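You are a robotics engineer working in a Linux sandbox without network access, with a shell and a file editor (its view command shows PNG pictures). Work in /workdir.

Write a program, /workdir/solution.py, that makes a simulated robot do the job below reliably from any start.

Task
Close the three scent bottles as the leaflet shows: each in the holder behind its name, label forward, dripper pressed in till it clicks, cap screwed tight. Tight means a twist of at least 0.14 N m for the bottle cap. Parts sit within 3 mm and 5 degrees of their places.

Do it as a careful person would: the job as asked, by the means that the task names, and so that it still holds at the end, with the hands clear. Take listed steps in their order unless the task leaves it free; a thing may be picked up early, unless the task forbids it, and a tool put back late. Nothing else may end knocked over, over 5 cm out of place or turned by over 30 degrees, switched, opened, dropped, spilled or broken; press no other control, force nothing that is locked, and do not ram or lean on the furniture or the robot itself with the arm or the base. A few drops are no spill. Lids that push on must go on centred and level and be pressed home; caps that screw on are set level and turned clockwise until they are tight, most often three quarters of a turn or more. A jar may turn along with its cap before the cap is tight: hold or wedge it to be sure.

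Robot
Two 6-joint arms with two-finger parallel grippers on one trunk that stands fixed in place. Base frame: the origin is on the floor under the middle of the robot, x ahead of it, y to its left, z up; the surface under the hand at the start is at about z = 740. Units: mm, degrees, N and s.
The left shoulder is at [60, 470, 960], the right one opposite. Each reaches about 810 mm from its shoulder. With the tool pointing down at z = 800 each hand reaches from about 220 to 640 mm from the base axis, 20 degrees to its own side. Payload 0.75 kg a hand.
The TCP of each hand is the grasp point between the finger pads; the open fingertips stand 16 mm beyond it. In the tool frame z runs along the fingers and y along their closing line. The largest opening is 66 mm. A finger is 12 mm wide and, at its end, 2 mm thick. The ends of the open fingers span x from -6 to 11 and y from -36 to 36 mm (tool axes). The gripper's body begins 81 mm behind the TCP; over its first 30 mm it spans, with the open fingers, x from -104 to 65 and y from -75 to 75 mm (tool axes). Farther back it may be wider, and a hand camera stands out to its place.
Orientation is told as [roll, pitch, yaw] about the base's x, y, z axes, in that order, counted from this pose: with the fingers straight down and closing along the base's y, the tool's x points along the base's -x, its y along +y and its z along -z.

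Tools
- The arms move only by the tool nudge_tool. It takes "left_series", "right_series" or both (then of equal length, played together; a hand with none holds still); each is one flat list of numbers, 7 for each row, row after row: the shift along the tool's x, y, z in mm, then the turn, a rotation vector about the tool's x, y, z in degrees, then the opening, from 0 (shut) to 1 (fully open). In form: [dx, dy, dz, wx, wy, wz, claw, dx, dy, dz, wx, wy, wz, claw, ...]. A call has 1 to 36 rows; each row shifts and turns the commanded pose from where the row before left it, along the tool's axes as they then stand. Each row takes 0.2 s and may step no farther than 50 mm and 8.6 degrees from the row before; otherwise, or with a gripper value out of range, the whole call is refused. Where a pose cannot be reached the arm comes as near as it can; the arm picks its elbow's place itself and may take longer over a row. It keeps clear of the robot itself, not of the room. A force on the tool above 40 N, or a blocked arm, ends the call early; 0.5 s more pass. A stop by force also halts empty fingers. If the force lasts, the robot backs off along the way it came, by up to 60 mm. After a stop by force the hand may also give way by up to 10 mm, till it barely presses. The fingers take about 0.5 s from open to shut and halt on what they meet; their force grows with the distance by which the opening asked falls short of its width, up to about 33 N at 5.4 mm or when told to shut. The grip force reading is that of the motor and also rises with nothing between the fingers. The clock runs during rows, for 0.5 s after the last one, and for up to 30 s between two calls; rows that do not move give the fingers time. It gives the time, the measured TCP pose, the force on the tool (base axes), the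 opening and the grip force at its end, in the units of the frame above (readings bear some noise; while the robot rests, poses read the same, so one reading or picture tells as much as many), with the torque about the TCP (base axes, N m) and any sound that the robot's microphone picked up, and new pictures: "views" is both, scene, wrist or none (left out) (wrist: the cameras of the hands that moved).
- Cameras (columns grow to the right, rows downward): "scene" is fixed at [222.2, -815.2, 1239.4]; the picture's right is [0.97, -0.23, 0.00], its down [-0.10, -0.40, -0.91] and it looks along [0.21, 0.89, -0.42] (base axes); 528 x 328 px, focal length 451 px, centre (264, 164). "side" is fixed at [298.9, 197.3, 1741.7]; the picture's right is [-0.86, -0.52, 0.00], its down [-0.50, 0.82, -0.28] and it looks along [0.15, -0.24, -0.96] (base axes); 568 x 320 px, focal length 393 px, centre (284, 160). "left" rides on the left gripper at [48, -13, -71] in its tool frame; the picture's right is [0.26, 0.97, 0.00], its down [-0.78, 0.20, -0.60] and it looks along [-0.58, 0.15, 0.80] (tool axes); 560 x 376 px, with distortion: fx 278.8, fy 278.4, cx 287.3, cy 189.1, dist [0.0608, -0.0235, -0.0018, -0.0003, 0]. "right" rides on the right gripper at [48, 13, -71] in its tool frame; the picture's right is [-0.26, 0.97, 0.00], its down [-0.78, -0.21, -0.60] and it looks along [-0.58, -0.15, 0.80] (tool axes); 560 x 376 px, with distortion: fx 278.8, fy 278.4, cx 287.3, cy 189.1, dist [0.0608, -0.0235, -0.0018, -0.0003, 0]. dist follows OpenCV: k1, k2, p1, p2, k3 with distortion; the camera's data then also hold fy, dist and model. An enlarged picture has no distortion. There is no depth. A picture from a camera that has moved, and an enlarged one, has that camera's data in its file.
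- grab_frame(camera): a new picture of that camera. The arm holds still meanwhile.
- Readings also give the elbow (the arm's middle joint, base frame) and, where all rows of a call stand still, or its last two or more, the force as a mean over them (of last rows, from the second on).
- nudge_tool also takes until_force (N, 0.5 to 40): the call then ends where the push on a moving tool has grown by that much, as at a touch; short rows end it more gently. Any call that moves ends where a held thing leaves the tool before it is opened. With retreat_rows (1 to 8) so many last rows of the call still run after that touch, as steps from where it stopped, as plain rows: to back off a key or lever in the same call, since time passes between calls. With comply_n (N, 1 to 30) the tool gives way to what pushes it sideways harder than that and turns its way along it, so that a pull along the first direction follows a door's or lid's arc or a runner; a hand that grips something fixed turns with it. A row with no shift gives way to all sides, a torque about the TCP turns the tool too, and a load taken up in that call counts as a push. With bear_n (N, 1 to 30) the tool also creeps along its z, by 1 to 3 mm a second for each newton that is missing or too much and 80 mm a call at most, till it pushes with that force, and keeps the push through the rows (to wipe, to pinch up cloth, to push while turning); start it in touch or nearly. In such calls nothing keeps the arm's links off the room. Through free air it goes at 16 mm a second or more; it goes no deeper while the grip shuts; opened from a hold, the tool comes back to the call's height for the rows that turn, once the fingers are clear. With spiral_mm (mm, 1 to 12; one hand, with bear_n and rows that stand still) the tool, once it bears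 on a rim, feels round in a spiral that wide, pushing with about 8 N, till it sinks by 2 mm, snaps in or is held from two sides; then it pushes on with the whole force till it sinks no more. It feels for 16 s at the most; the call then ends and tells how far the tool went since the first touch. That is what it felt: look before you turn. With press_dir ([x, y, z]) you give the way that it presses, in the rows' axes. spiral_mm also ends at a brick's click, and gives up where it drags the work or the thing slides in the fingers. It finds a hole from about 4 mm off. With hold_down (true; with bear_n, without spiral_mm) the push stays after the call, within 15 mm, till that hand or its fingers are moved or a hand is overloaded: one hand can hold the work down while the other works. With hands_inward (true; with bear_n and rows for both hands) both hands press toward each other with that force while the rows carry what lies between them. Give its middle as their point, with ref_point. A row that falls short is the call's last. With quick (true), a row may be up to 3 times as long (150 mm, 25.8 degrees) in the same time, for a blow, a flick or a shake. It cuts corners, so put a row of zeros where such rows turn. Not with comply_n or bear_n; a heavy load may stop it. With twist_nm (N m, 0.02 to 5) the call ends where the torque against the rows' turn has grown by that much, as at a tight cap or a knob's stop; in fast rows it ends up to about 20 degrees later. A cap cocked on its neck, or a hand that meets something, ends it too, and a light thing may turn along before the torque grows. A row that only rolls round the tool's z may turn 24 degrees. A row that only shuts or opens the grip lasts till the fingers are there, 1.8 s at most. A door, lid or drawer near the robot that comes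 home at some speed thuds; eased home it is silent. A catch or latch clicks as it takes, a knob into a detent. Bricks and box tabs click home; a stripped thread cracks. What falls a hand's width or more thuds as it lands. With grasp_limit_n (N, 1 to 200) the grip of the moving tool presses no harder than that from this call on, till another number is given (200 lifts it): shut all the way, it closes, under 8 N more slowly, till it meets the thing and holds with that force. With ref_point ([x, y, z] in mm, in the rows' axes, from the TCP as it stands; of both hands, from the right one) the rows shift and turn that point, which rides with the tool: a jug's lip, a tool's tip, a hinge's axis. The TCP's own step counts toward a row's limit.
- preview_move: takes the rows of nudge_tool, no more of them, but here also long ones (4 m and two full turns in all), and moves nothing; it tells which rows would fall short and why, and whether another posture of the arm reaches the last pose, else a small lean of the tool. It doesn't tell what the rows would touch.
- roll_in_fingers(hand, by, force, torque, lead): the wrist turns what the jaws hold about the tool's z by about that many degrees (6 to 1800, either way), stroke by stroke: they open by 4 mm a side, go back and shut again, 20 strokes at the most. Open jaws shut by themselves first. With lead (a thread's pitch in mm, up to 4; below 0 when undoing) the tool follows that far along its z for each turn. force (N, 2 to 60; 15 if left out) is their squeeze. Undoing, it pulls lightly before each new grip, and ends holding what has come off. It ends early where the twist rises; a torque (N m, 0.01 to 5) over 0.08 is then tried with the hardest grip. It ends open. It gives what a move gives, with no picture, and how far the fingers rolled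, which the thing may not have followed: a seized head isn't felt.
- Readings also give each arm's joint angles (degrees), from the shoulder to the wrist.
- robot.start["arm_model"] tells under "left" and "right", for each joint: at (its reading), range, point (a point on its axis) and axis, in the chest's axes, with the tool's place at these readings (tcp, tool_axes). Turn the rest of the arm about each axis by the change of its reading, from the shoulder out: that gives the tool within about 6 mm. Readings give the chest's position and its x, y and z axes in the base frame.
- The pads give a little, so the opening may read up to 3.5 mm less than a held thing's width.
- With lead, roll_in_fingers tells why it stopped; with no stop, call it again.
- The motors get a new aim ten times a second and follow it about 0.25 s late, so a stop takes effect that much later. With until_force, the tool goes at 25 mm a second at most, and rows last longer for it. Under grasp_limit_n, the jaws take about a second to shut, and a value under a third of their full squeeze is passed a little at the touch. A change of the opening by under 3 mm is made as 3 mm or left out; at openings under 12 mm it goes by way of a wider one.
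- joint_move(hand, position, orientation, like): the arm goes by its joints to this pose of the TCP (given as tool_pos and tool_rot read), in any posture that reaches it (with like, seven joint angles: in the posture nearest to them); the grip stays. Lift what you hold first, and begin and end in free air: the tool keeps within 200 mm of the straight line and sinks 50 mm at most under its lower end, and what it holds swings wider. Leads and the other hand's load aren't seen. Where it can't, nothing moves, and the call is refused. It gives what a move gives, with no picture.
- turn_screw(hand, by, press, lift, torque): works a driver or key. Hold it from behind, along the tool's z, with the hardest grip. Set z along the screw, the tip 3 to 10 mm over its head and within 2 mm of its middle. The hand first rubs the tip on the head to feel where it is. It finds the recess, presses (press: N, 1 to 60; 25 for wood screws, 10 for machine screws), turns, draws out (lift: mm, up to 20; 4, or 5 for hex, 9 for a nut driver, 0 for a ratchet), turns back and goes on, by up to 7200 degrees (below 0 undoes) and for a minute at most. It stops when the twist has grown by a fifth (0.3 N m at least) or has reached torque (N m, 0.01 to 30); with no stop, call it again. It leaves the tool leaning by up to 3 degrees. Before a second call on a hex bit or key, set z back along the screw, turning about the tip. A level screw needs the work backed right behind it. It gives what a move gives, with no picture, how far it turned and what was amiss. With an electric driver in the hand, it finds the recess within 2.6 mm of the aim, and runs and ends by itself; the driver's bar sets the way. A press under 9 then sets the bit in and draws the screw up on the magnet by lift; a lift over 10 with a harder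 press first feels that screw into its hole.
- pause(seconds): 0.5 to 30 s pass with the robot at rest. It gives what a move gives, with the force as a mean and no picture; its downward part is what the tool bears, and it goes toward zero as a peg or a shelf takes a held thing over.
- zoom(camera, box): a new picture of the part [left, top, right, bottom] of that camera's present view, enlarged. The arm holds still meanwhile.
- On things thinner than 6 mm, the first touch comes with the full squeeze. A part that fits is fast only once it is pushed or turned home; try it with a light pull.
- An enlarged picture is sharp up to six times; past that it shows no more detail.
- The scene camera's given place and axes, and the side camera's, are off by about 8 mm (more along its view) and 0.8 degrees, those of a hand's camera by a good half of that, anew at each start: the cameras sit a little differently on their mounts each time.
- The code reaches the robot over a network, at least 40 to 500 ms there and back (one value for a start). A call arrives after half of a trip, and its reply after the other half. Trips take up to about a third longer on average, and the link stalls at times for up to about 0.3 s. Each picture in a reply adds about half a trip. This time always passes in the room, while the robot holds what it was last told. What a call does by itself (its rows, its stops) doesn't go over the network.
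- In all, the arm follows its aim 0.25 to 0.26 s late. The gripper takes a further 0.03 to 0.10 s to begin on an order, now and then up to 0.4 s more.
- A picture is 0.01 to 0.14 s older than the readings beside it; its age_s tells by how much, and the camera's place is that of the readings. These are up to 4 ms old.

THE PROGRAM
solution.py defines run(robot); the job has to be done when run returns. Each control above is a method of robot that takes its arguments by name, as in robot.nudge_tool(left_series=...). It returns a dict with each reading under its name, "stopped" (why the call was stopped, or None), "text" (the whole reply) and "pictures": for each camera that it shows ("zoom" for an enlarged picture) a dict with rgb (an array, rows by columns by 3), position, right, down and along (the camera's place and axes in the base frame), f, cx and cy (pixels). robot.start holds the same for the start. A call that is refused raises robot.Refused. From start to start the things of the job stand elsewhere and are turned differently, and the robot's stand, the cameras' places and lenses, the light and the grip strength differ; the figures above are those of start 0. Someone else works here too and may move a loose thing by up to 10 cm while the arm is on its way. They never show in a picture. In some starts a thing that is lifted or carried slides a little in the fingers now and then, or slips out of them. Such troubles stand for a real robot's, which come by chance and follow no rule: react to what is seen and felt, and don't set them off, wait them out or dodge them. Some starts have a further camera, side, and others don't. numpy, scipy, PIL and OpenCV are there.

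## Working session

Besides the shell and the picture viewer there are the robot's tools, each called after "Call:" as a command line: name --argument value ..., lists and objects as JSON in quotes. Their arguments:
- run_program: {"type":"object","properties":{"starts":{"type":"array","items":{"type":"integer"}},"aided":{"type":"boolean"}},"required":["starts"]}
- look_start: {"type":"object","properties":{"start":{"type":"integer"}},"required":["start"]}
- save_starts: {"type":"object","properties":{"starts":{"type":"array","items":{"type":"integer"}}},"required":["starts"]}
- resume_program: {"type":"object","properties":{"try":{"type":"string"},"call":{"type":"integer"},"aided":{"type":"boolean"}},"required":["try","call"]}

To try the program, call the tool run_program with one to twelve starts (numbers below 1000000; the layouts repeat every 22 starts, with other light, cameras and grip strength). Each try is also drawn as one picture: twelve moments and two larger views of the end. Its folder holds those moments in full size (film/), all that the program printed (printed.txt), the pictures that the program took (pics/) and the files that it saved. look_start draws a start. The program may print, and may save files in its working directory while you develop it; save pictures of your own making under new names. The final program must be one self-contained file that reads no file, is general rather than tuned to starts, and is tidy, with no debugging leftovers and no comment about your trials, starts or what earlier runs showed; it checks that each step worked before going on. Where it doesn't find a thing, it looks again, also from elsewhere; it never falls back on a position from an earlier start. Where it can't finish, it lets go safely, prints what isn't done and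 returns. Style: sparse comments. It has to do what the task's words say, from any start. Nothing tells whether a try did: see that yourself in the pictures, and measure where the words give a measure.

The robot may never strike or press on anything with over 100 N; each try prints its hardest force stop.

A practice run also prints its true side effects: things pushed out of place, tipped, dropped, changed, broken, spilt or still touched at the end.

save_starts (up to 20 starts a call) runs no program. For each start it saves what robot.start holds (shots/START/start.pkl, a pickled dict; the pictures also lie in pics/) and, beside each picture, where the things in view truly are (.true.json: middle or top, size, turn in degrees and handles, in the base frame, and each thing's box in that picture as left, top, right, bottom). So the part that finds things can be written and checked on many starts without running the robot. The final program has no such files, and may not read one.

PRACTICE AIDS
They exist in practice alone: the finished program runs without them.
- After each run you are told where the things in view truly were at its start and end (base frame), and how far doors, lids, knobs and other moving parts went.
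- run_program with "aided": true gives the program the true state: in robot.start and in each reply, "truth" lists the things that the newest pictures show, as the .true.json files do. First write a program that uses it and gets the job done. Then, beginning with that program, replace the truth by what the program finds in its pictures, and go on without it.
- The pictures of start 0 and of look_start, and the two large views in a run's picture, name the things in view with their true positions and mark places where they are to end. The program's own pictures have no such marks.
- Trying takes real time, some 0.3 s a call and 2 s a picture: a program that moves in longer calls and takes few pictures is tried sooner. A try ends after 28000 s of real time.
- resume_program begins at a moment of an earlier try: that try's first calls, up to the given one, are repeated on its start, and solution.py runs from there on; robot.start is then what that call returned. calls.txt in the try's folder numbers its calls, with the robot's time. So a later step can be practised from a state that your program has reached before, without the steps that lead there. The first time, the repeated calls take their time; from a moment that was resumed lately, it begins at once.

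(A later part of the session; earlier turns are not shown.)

View /tmp/m.png

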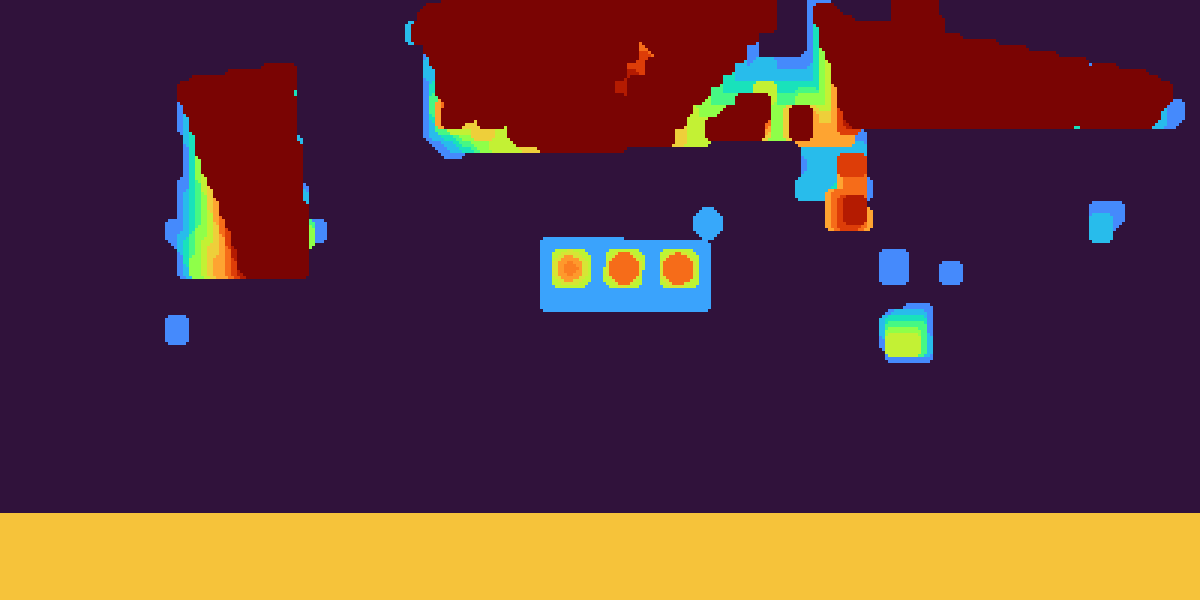

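```bash
cd /workdir && wc -l src/* && cat src/a_base.py src/b_shapes.py
```

```text
  108 src/a_base.py
  159 src/b_shapes.py
  217 src/c_view.py
  346 src/d_arm.py
  122 src/e_calib.py
  215 src/e_find.py
  175 src/f_cell.py
  251 src/g_plan.py
  380 src/h_work.py
 1973 total
"""Seat three scent bottles in their holder, press in the drippers and screw on the caps.

Both arms are first calibrated on the holder. The parts are then found, and followed, by fitting their shapes to
the hand cameras' pictures. Units: mm, degrees, N and N m, in the base frame.
"""
import itertools
import re
from collections import namedtuple
from contextlib import suppress

import cv2
import numpy as np
from scipy import ndimage
from scipy.optimize import least_squares
from scipy.spatial import ConvexHull
from scipy.spatial.transform import Rotation

TABLE = 740.0
UP = np.array([0.0, 0.0, 1.0])
TOOL_DOWN = np.diag([-1.0, 1.0, -1.0])
SCENTS = ("spearmint", "eucalyptus", "rosemary")


class Trouble(Exception):
    """A step did not work out."""


FAILURES = (Trouble, ValueError, IndexError, cv2.error)


# ---------------------------------------------------------------- geometry

def vec(*values):
    return np.array(values, float)


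def norm(v):
    return np.linalg.norm(v, axis=-1)


def unit(v):
    return v / np.maximum(norm(v), 1e-9)[..., None]


def wrap(angle, period=360.0):
    return (angle + period / 2) % period - period / 2


def turn(degrees):
    return Rotation.from_rotvec(degrees, degrees=True).as_matrix()


def turn_of(matrix):
    return Rotation.from_matrix(matrix).as_rotvec(degrees=True)


def ramp(x, zero, one):
    return np.clip((x - zero) / (one - zero), 0, 1)


def eased(n):
    return 0.5 - 0.5 * np.cos(np.linspace(0, np.pi, n + 1)[1:])


def heading_of(v):
    return np.degrees(np.arctan2(v[..., 1], v[..., 0]))


def tool_axes(heading, tilt):
    """Fingers leaning by tilt from straight down towards heading, their closing line level."""
    heading, tilt = np.broadcast_arrays(heading, tilt)
    angles = np.stack([-tilt, heading], -1).reshape(-1, 2)
    return (Rotation.from_euler("yz", angles, degrees=True).as_matrix() @ TOOL_DOWN).reshape(heading.shape + (3, 3))


class Pose:
    def __init__(self, R=np.eye(3), p=(0, 0, 0)):
        self.R, self.p = np.array(R, float), np.array(p, float)

    def __matmul__(self, other):
        return Pose(self.R @ other.R, self.R @ other.p + self.p)

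    def __call__(self, points):
        return points @ self.R.T + self.p

    def inv(self):
        return Pose(self.R.T, -self.p @ self.R)

    def shifted(self, shift):
        return Pose(self.R, self.p + shift)

    def turned(self, degrees, pivot):
        Q = turn(degrees)
        return Pose(Q @ self.R, Q @ (self.p - pivot) + pivot)

    @property
    def yaw(self):
        return float(heading_of(np.cross(self.R[:, 1], UP)))

    @property
    def lean(self):
        return float(np.degrees(np.arccos(np.clip(self.R[2, 2], -1, 1))))


def standing(x, y, z=TABLE, yaw=0.0):
    return Pose(turn(UP * yaw), (x, y, z))


# ---------------------------------------------------------------- shapes

DARK, AMBER, PALE = vec(-0.7, -0.7, 0), vec(-0.2, -0.9, -0.4), vec(-0.3, 0.1, 1.0)
TAG_COLOURS = (vec(-1, 1, 0), vec(-1, 0, 1), vec(1, -1.2, 0))


def ring(radius, z, n=40):
    a = np.arange(n) * 2 * np.pi / n
    return np.c_[radius * np.cos(a), radius * np.sin(a), np.full(n, z)]


def lathe(*profile):
    return np.vstack([ring(radius, z) for radius, z in profile])


def box(x, y, z):
    return np.array(list(itertools.product(x, y, z)), float)


def rounded_box(half, height, r):
    ball = unit(np.array([v for v in itertools.product((0, 0.5, 1), repeat=3) if max(v) == 1]))
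    corner = ball * r + vec(half - r, half - r, height / 2 - r)
    return np.vstack([corner * s for s in box((-1, 1), (-1, 1), (-1, 1))]) + UP * height / 2


def rectangle_mark(centre, u, v, colour, step=4.0):
    """Edge samples of a flat patch with half sides u and v, seen from the side of u x v."""
    points, outward = [], []
    for a, b in ((u, v), (-u, v), (v, u), (-v, u)):
        along = np.linspace(2.5 - norm(b), norm(b) - 2.5, int(2 * norm(b) / step))
        points += [centre + a + s * unit(b) for s in along]
        outward += [unit(a)] * len(along)
    return np.array(points), np.array(outward), unit(np.cross(u, v)), colour


def circle_mark(radius, z, colour):
    return ring(radius, z, 28), ring(1, 0, 28), UP, colour


class Shape:
    """Convex parts that make the outline, and flat marks on the surface."""

    def __init__(self, parts, colour=None, marks=()):
        self.parts, self.colour, self.marks = parts, colour, list(marks)
        self.points = np.vstack(parts)
        self.planes = [np.unique(ConvexHull(part).equations.round(3), axis=0) for part in parts]
        self.middle = (self.points.min(0) + self.points.max(0)) / 2
        self.height = self.points[:, 2].max()


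HOLDER_HEIGHT, POCKET_PITCH, POCKET_HALF, TAG_AHEAD = 30.0, 72.0, 20.8, 37.0
POCKET_FLOOR, BOTTLE_HEIGHT, DRIPPER_HOME, CAP_LOOSE, CAP_TIGHT, THREAD_PITCH = 8.5, 96.0, 84.0, 88.8, 81.3, 4.0


def holder_shape(order):
    marks = []
    for slot, scent in enumerate(order):
        y = (1 - slot) * POCKET_PITCH
        marks.append(rectangle_mark(vec(-TAG_AHEAD, y, HOLDER_HEIGHT + 0.3), vec(11.05, 0, 0), vec(0, 33, 0),
                                    TAG_COLOURS[scent]))
        marks.append(rectangle_mark(vec(0, y, HOLDER_HEIGHT), vec(POCKET_HALF, 0, 0), vec(0, POCKET_HALF, 0), DARK))
    return Shape([box((-52, 34), (-108, 108), (0, HOLDER_HEIGHT))], marks=marks)


def bottle_shape(scent=None):
    """The label is on the -x face."""
    marks = [circle_mark(7.5, BOTTLE_HEIGHT, DARK)]
    if scent is not None:
        marks.append(rectangle_mark(vec(-20.1, 0, 47.7), vec(0, 0, 20), vec(0, 16, 0), LABEL_COLOURS[scent]))
    parts = [rounded_box(20, 74, 4), lathe((18, 74), (10.7, 80)),
             lathe((10.7, 80), (11.2, 84), (11.2, 94), (10.7, BOTTLE_HEIGHT))]
    return Shape(parts, AMBER, marks)


LABEL_COLOURS = (vec(-0.5, 1, 0), vec(-0.5, 0, 1), vec(1, 0, 0))
CAP = Shape([lathe((15.2, 0), (15.2, 28.7), (14.1, 29.8))], DARK)
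DRIPPER = Shape([lathe((6.2, 0), (7.2, 1.5), (7.2, 12)), lathe((10.4, 12), (10.4, 18)),
                 lathe((4.1, 18), (2.8, 24))], PALE)
FINGER_EDGES = np.array([[[8.5, 1.7, 16], [14.9, 14.3, -14]], [[8.5, 0, 16], [-1.5, 0, 16]],
                         [[-1.5, 0, 16], [-11.2, 2.5, -14]]])
FINGER = np.array([[8.5, 0, 16], [-1.5, 0, 16], [8.5, 1.7, 16], [-1.5, 1.7, 16], [14.9, 14.3, -14], [-11.2, 14.3, -14],
                   [22.5, 3.5, -50], [-23, 5.5, -50], [22.5, 26, -50], [-23, 26, -50]])
FINGER_ROOT = box(np.linspace(-25, 25, 6), (4, 26), (-50, -58, -66, -74, -81))


def finger_parts(opening):
    return [(part + vec(0, opening / 2, 0)) * vec(1, side, 1) for side in (-1, 1) for part in (FINGER, FINGER_ROOT)]


def block(x, y, z, step=14.0):
    """Points on the surface of a box."""
    points = box(*[np.linspace(a, b, int(abs(b - a) / step) + 2) for a, b in (x, y, z)])
    return points[((points == points.min(0)) | (points == points.max(0))).any(1)]


HAND_BODY = np.vstack([block((-18, 18), (-76, 76), (-104, -80)), block((24, 66), (-26, 26), (-100, -70)),
                       block((-105, -30), (-28, 28), (-126, -92), 20), block((-36, 36), (-36, 36), (-235, -125), 30)])


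def hand_points(opening):
    edges = [(0, 4), (2, 4), (1, 5), (3, 5), (4, 8), (5, 9), (0, 6), (1, 7), (0, 1), (8, 9)]
    points = np.vstack([np.linspace(FINGER[a], FINGER[b], 5) for a, b in edges] + [FINGER_ROOT[::3]])
    return np.vstack([(points + vec(0, opening / 2, 0)) * vec(1, side, 1) for side in (-1, 1)] + [HAND_BODY])


class Body:
    """A shape at a pose; slack is the doubt in its turn (degrees) and place (mm), about its pivot and along axes."""

    def __init__(self, shape, pose, slack=(0,) * 6, pivot=None, axes=np.eye(3)):
        self.shape, self.pose, self.slack, self.axes = shape, pose, np.array(slack, float), axes
        self.pivot = shape.middle if pivot is None else pivot
        self.match, self.seen = 0.0, 0

    def solids(self):
        return [self.pose(part) for part in self.shape.parts]

    @property
    def centre(self):
        return self.pose(self.shape.middle)

    def loosen(self, slack, pivot=None, axes=np.eye(3)):
        self.slack, self.axes = np.array(slack, float), axes
        self.pivot = self.shape.middle if pivot is None else pivot

    def covers(self, point, margin):
        local = self.pose.inv()(vec(point[0], point[1], self.centre[2]))
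        return bool((np.abs(local - self.shape.middle) < np.ptp(self.shape.points, axis=0) / 2 + margin).all())

    def surroundings(self, margin):
        return self.pose(box(*zip(self.shape.points.min(0) - margin, self.shape.points.max(0) + margin)))


SHAPES = {"bottle": bottle_shape(), "dripper": DRIPPER, "cap": CAP}
LEANS = {"bottle": (0, 90), "dripper": (0, 73, 142, 180), "cap": (0, 90, 180)}


def resting(kind, place, heading=0.0, lean=0.0):
    """The pose of a part on the table, its middle above a place and its top leaning towards a heading."""
    shape, R = SHAPES[kind], turn(UP * heading) @ turn(vec(0, lean, 0))
    return Pose(R, (*(place[:2] - R[:2] @ shape.middle), TABLE - (shape.points @ R[2]).min()))


class Part(Body):
    """A bottle, dripper or cap; slot is the pocket it has gone to, home that it is fast there."""

    def __init__(self, kind, pose):
        super().__init__(SHAPES[kind], pose)
        self.kind, self.slot, self.home, self.pushes = kind, None, False, 0
        self.scent, self.faces, self.doubtful = None, np.zeros((4, 4)), False

    @property
    def upright(self):
        return self.pose.lean < 12

    @property
    def sided(self):
        """Whether it looks different when turned about the vertical."""
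        return self.kind == "bottle" or 12 < self.pose.lean < 168
```

```bash
cd /workdir && cat src/h_work.py
```

```text
# ---------------------------------------------------------------- the job

# How far above its seat a part is clear of what it goes into, and how far above it may rest when it is in.
ENTRY = {"bottle": HOLDER_HEIGHT - POCKET_FLOOR, "dripper": BOTTLE_HEIGHT - DRIPPER_HOME, "cap": 13.5}
RESTING = {"bottle": 3.5, "dripper": 6.0, "cap": 5.0}
NUDGES = vec((0, 0, 0), (0, 0, 0), (-1.2, 0, 0), (1.2, 0, 0), (0, 1.2, 0), (0, -1.2, 0))
FLANGE_TOP, ASTRIDE = 18.0, Grip(22.5, 0.5, 28, 12.0)
GRIP_FORCE, TIGHT_TWIST = 40, 0.26
BOTTLE_TOP = box((-24, 24), (-24, 24), (58, 130))


class Worker:
    def __init__(self, cell):
        self.cell = cell

    # looking

    def look(self, arm, part, doubt):
        """Measure a part's place afresh; doubt is how far off (mm) it may be."""
        if part.slot is not None and part.kind != "bottle":
            return self.gauge(arm, part, doubt)
        view = arm.snap(part.surroundings(8 + doubt))
        before = part.pose
        part.loosen((0, 0, min(doubt, 4) * part.sided, doubt, doubt, min(doubt, 1.5)))
        spins = (0, -6, 6) if part.sided else (0,)
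        shifts = box(*[(0, -1.3 * doubt, 1.3 * doubt)] * 2, (0,))
        starts = [before.turned(UP * spin, part.centre).shifted(shift) for spin in spins for shift in shifts]
        best_fit([view], part, starts, (doubt / 2 + 2, 2.5, 2, 1.5, 1, 1), self.cell.others(part))
        note("look", part.kind, desc(part.pose), "moved", part.pose.p - before.p, part.match, part.seen)
        shot([view], [part])
        if part.match < 0.45 or part.seen < 20:
            raise Trouble(f"a {part.kind} is not where it was")

    def gauge(self, arm, part, doubt):
        """Measure a dripper or cap together with the bottle that it sits on."""
        bottle = self.cell.placed("bottle", part.slot)
        view = arm.snap(bottle.pose(BOTTLE_TOP))
        part.pose = standing(*bottle.pose(UP * self.height(part)), part.pose.yaw)
        camera, view.slack = view.pose, vec(0, 0, 0, 2, 2, 0)
        bottle.loosen((0, 0, 2, 0, 0, 0))
        part.loosen((1, 1, 0, 0.2, 0.2, 3))
        adjust([view], [part, bottle], (doubt + 2, 2.5, 1.5, 1, 0.7), self.cell.others(slot=part.slot))
        shot([view], [part, bottle])
        for body in self.cell.parts:
            if body.slot == part.slot:
                body.pose = body.pose.shifted(camera.p - view.pose.p)
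        note("gauge", part.kind, self.height(part), desc(part.pose), camera.p - view.pose.p, part.match, part.seen, bottle.match)
        if part.match < 0.4:
            raise Trouble(f"a {part.kind} is not on its bottle")

    def height(self, part):
        return part.pose.p[2] - self.cell.placed("bottle", part.slot).pose.p[2]

    def check_grip(self, arm, bottle=None):
        """Measure how the held part sits in the fingers, and with it the bottle that it goes onto."""
        part = arm.held
        pose = arm.pose @ arm.grasp
        corners = pose(box(*zip(part.shape.points.min(0) - vec(12, 12, 16), part.shape.points.max(0) + 12)))
        view = arm.snap(corners if bottle is None else np.vstack([corners, bottle.pose(BOTTLE_TOP)]))
        if abs(arm.opening - GRIPS[part.kind].width) > 3.5:
            raise Trouble(f"a {part.kind} is not in the fingers as it should be")
        tool, axes = arm.pose, turn(UP * arm.attitude[0])
        part.pose = tool @ arm.grasp
        part.loosen((0.5, 3, 1.5 * (part.kind == "bottle"), 2, 0.4, 2), arm.grasp.inv()(CORNER), axes)
        starts = [part.pose.turned(axes[:, 1] * swing, tool(CORNER)).shifted(axes @ slide)
                  for swing in (0, -6, 6, -14, 14) for slide in box((0, -4, 4), (0,), (0, -4, 4, -8, -12))]
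        best_fit([view], part, starts, (3, 2, 1.5, 1, 0.7), self.cell.others(part))
        note("grip", part.kind, desc(part.pose), "slid", part.pose.p - arm.pose(arm.grasp.p), part.match, part.seen, arm.opening, arm.grip)
        if part.match < 0.5:
            shot([view], [part])
            raise Trouble(f"a {part.kind} has shifted in the fingers")
        swing = norm(turn_of((tool @ arm.grasp).R @ part.pose.R.T))
        arm.grasp = tool.inv() @ part.pose
        if swing > 10:
            raise Trouble(f"a {part.kind} has turned in the fingers")
        if bottle:
            before = bottle.pose
            bottle.loosen((0, 0, 2, 2, 2, 0))
            adjust([view], [bottle], (4, 3, 2, 1.5, 1, 0.7), self.cell.others(bottle))
            note("  under it", bottle.pose.p, bottle.pose.p - before.p, bottle.match, bottle.seen)
            if bottle.match < 0.5:
                bottle.pose = before
        shot([view], [part] + [bottle] * bool(bottle))

    def label_agrees(self, move):
        """Read a bottle's label from close by before it goes to a pocket."""
        cell, arm, bottle = self.cell, move.arm, move.part
        cell.travel(arm, cell.aimed(arm, bottle.centre, move.heading, min(move.tilt, 30), TRAVEL_HEIGHT, (20, 0, 16)))
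        arm.set_opening(MAX_OPENING)
        self.look(arm, bottle, 6)
        yaw = bottle.pose.yaw
        read_label(bottle, [Sighting(arm.snap(), cell.holder)], cell.others(bottle))
        same_face = abs(wrap(bottle.pose.yaw - yaw)) < 45
        bottle.doubtful = same_face and bottle.scent is None
        return same_face and bottle.scent == cell.order[move.slot]

    # handling

    def close_in(self, arm, part, heading, tilt, grip):
        """With the open fingers round a part, bring them to the grip's place."""
        for _ in range(3):
            self.look(arm, part, 2)
            p, R = grasp_at(part.pose, heading, tilt, grip)
            shift, _ = arm.miss(Pose(R, p), grip.tip)
            level, height = (0.8, 0.5) if part.kind == "dripper" else (1.2, 1.0)
            if norm(shift[:2]) > 1.6 * level or abs(shift[2]) > 1.6 * height:
                arm.settle(Pose(R, p), grip.tip, level, height, 1.2)
            if norm(shift) < 3:
                break

    def reach(self, arm, part, heading, tilt, grip):
        """Bring the open fingers down round a part."""
        def target(above):
            p, R = grasp_at(part.pose.shifted(UP * above), heading, tilt, grip)
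            return Pose(R, p)

        above = 16 + part.pose(part.shape.points)[:, 2].max() - target(0)(FINGER[:2])[:, 2].min()
        self.cell.travel(arm, target(above))
        arm.set_opening(grip.opening)
        self.look(arm, part, 6)
        if norm(arm.miss(target(above), grip.tip)[0][:2]) > 3:
            arm.move(target(above), 6)
        arm.move(target(1 if part.upright else 4), 6)
        self.close_in(arm, part, heading, tilt, grip)

    def take(self, move):
        arm, part, grip = move.arm, move.part, move.grip
        self.reach(arm, part, move.heading, move.tilt, grip)
        arm.set_opening(0, grasp_limit_n=GRIP_FORCE)
        if arm.opening < 8:
            raise Trouble(f"the fingers have missed a {part.kind}")
        grasp = arm.pose.inv() @ part.pose
        arm.held, arm.grasp = part, grasp.shifted(vec(0, -grasp(UP * grip.height)[1], 0))

    def carry(self, arm, goal):
        """Take the held part to a pose: low over the table if it is upright, else high over everything."""
        part, hold, now = arm.held, arm.grasp.inv(), arm.pose @ arm.grasp
        if max(now.lean, goal.lean) > 20:
            return arm.travel(goal @ hold, TRAVEL_HEIGHT - 20 + norm(arm.grasp(part.shape.points)).max())
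        start = standing(*now.p, now.yaw)
        first, last = (wrap((pose @ hold).yaw + 45 * arm.sign) for pose in (start, goal))
        obstacles = Obstacles(self.cell.relief, self.cell.others(part))
        way = [arm.pulled_in(pose @ hold, 599) for pose in carry_way(arm, obstacles, start, goal, last - first)]
        arm.lift(way[0], 12)
        arm.check(arm.follow(way + arm.line(goal @ hold, 8, way[-1])))

    def hover(self, arm, goal, bottle=None):
        """Carry the held part to a pose in free air; again, if it has slid in the fingers on the way."""
        for _ in range(3):
            before = arm.grasp
            self.carry(arm, goal)
            self.check_grip(arm, bottle)
            if norm(arm.grasp.p - before.p) < 4 and norm(turn_of(arm.grasp.R @ before.R.T)) < 4:
                break

    def release(self, arm, opening, push=2.0):
        arm.held = None
        arm.relax(push)
        arm.set_opening(opening)

    def set_down(self, arm, goal):
        part = arm.held
        self.hover(arm, goal.shifted(UP * 16))
        if arm.lower(goal @ arm.grasp.inv(), arm.grasp.p, 2.0, -8.0, 1.5) > 7:
            raise Trouble(f"something is in the way of a {part.kind}")
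        part.pose = standing(*arm.pose(arm.grasp.p), goal.yaw)
        self.release(arm, GRIPS[part.kind].opening)
        self.look(arm, part, 3)
        part.doubtful = False

    def insert(self, arm, slot, yaw):
        """Bring the held part into its pocket or onto its bottle, till it rests there."""
        part, cell = arm.held, self.cell
        bottle, entry = cell.placed("bottle", slot), ENTRY[part.kind]

        def target(above, nudge=NUDGES[0]):
            shift = UP * above + turn(UP * arm.attitude[0]) @ nudge
            return standing(*(cell.seat(part.kind, slot).p + shift), yaw) @ arm.grasp.inv()

        self.hover(arm, standing(*(cell.seat(part.kind, slot).p + UP * (entry + 16)), yaw), bottle)
        arm.lower(target(0), arm.grasp.p, entry, entry + 5)
        for attempt, nudge in enumerate(NUDGES):
            self.check_grip(arm, bottle)
            caught = part.kind == "cap" and attempt > 0 and bottle.match < 0.5
            if caught:
                gap = arm.lower(arm.pose.shifted(-UP * (entry + 5)), arm.grasp.p, -50)
            else:
                gap = arm.lower(target(0, nudge), arm.grasp.p, entry, tolerance=0.35 if part.kind == "dripper" else 0.5)
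            note("inserted", part.kind, gap, caught)
            if caught or gap < RESTING[part.kind]:
                part.pose, part.slot = standing(*(cell.seat(part.kind, slot).p + UP * gap), yaw), slot
                return
            arm.lift(target(entry + 6), 4)
        raise Trouble(f"a {part.kind} would not go in")

    def transfer(self, move):
        arm, part = move.arm, move.part
        note("MOVE", part.kind, desc(part.pose), move.cost, arm.side, wrap(move.heading), move.tilt, desc(move.goal), move.slot)
        if part.kind == "bottle" and move.slot is not None and not self.label_agrees(move):
            return
        self.take(move)
        self.check_grip(arm)
        arm.lift(arm.pose.shifted(UP * 20), 6)
        self.check_grip(arm)
        if move.slot is None:
            return self.set_down(arm, move.goal)
        arm.clicked = False
        self.insert(arm, move.slot, move.goal.yaw)
        if part.kind == "dripper":
            return self.press(arm, part, (6, 9, 12, 15, 18))
        self.release(arm, move.grip.opening)
        if part.kind == "bottle":
            self.check_seated(arm, part)

    def turn_over(self, move):
        """Move a fallen part as planned, then look how everything has come to rest."""
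        arm, grip = move.arm, move.grip
        self.take(move)
        self.carry(arm, move.goal.shifted(UP * 22) @ arm.grasp)
        arm.lower(move.goal, grip.tip, 2.0, -10.0, 1.5)
        self.release(arm, grip.opening, 0)
        self.cell.relief = None

    # making fast

    def check_seated(self, arm, bottle):
        self.look(arm, bottle, 3)
        off = self.cell.seat("bottle", bottle.slot).inv() @ bottle.pose
        note("seated", desc(off))
        if np.abs(off.p).max() > 3 or abs(off.yaw) > 5:
            raise Trouble("a bottle does not sit in its pocket")
        bottle.pose, bottle.home = bottle.pose.shifted(-UP * off.p[2]), True

    def press(self, arm, dripper, forces):
        """Push the gripped dripper straight down, harder and harder, till it clicks."""
        start, q, sideways = arm.pose, arm.q + arm.band(arm.q)[1] * vec(0, 1, 1, 0, 0, 0), np.zeros(3)
        for force in forces:
            if arm.clicked or arm.send([q + arm.give(q, sideways - UP * force)], still=1):
                break
            sideways += vec(0.35, 0.35, 0) * arm.miss(start, CORNER)[0]
            note("press", force, -arm.miss(start, CORNER)[0], arm.force, arm.clicked)
        self.release(arm, 44, 6.0)
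        arm.lift(arm.pose.shifted(UP * 10), 5)
        self.look(arm, dripper, 2)
        dripper.pushes += 1
        proud = self.height(dripper) - DRIPPER_HOME
        dripper.home = proud < 2 if arm.clicked else (dripper.pushes > 3 and proud < 0.8)

    def press_again(self, dripper):
        """Press on the dripper's flange from above, with its nozzle between the fingertips."""
        obstacles = Obstacles(self.cell.relief, self.cell.others(slot=dripper.slot))
        a, t, g = cheapest(grasp_costs(self.cell.arms, obstacles, standing(*dripper.pose.p), ASTRIDE))
        arm = self.cell.arms[a]
        self.reach(arm, dripper, HEADINGS[g], TILTS[t], ASTRIDE)
        arm.set_opening(ASTRIDE.width)
        arm.clicked = False
        p, R = grasp_at(dripper.pose, HEADINGS[g], TILTS[t], ASTRIDE._replace(height=FLANGE_TOP))
        gap = arm.lower(Pose(R, p), CORNER, 2.0, -3.0, 0.7)
        note("astride", gap, arm.opening)
        self.press(arm, dripper, (9, 12, 15, 18, 21, 24, 27, 30, 32, 34, 36) if gap > -2.3 else ())

    def stroke(self, arm, cap, length, free, careful):
        """Turn the gripped cap clockwise, step by step. Returns the most twist felt beyond that of free running."""
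        start, angle, most, twist = arm.pose, 0.0, 0.0, 0.0
        low = self.height(cap) < CAP_TIGHT + 4
        while angle < length - 2 and most < TIGHT_TWIST:
            step = 3 if careful else 15 if not low else 8 if twist < 0.08 else 4
            angles = angle + step * np.linspace(0.2, 1, 5)
            poses = [start.turned(-UP * a, cap.pose.p).shifted(-UP * THREAD_PITCH * a / 360) for a in angles]
            arm.check(arm.follow(poses, -UP * 4, learn=False))
            angle = angles[-1]
            felt = [torque for at, torque in free if abs(at - angle) <= 15]
            twist = arm.torque[2] - (np.clip(np.median(felt), 0.05, 0.35) if felt else 0.15)
            most = max(most, twist)
            trace(arm.torque[2])
            if not low:
                free.append((angle, arm.torque[2]))
        note("stroke", self.height(cap), most, traced(), arm.opening, arm.grip, arm.pose(CORNER) - poses[-1](CORNER))
        return most

    def screw(self, cap):
        """Turn a cap stroke by stroke till the twist rises, twice, with the cap down on its bottle."""
        grip = GRIPS["cap"]
        arm, tilt, first, length = stroke_plan(self.cell, cap)
        self.reach(arm, cap, first, tilt, grip)
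        free, firm, idle, lowest = [], 0, 0.0, self.height(cap)
        while idle < 450:
            angle = length if self.height(cap) > CAP_TIGHT + 2 else min(length, 45)
            arm.set_opening(0, grasp_limit_n=GRIP_FORCE)
            if abs(arm.opening - grip.width) > 3:
                raise Trouble("the cap is not between the fingers")
            twist = self.stroke(arm, cap, angle, free, firm > 0)
            self.release(arm, grip.opening, 0)
            turned = wrap(arm.attitude[0] - first)
            headings = first + turned * (1 - eased(int(abs(turned) / 6) + 2))
            arm.check(arm.follow([Pose(R, p) for p, R in zip(*grasp_at(cap.pose, headings, tilt, grip))]))
            self.close_in(arm, cap, first, tilt, grip)
            idle, lowest = (0.0, self.height(cap)) if self.height(cap) < lowest - 0.5 else (idle + angle, lowest)
            firm += self.height(cap) < CAP_TIGHT + 3 and twist > (TIGHT_TWIST if idle < 200 else 0.17)
            if firm == 2:
                cap.home = True
                return
        raise Trouble("a cap does not go down on its thread")

    # the whole

    def step(self, kind):
        """Do the next thing for a kind of part."""
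        parts = [part for part in self.cell.parts if part.kind == kind and not part.home]
        for part in parts:
            if part.slot is not None:
                return self.screw(part) if kind == "cap" else self.press_again(part)
        for part in parts:
            move = None if part.upright else Righting(self.cell, part).next_move()
            if move:
                return self.turn_over(move)
        self.transfer(Planner(self.cell, kind).next_move())

    def put_back(self, arm):
        """Stand the held part on a free spot, or else let it straight down till it rests on something."""
        with suppress(*FAILURES):
            arm.lift(arm.pose.shifted(UP * 15), 5)
            self.check_grip(arm)
        for _ in range(2):
            with suppress(*FAILURES):
                self.hover(arm, easiest_spot(self.cell, arm).shifted(UP * 25))
                break
        if arm.opening > 4:
            bottom = (arm.pose @ arm.grasp)(arm.held.shape.points)[:, 2].min()
            arm.lower(arm.pose.shifted(UP * (TABLE - bottom)), CORNER, -50, -8.0)

    def let_go(self):
        """Put down whatever is held, and open the hands."""
        for arm in self.cell.arms:
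            arm.read(self.cell.robot.pause(seconds=0.5))
            if arm.held and arm.held.slot is None and arm.opening > 4:
                with suppress(*FAILURES):
                    self.put_back(arm)
            if arm.claw < 0.3:
                self.release(arm, max(arm.opening + 15, 44), 0)

    def work(self, kind):
        """Make all parts of a kind fast. After any trouble, look round afresh."""
        cell, troubles = self.cell, 0
        for _ in range(40):
            if not cell.due(kind) or troubles > 7:
                return
            try:
                checkpoint(self)
                if cell.relief is None:
                    cell.survey()
                self.step(kind)
            except FAILURES as trouble:
                note("TROUBLE", repr(trouble))
                print("Looking again:", trouble)
                self.let_go()
                troubles, cell.relief = troubles + 1, None


def report(cell):
    undone = [f"{SCENTS[scent]} {kind}" for kind in KINDS for slot, scent in enumerate(cell.order or range(3))
              if not cell.done(kind, slot)]
    print("Not done: " + ", ".join(undone) if undone else "All three bottles are in the holder and closed.")


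def run(robot):
    cell = Cell(robot)
    worker = Worker(cell)
    try:
        cell.prepare()
        for kind in KINDS:
            worker.work(kind)
    except FAILURES as trouble:
        print("Stopped:", trouble)
        with suppress(*FAILURES):
            worker.let_go()
    for arm in cell.arms:
        with suppress(*FAILURES):
            cell.park(arm)
    report(cell)
```

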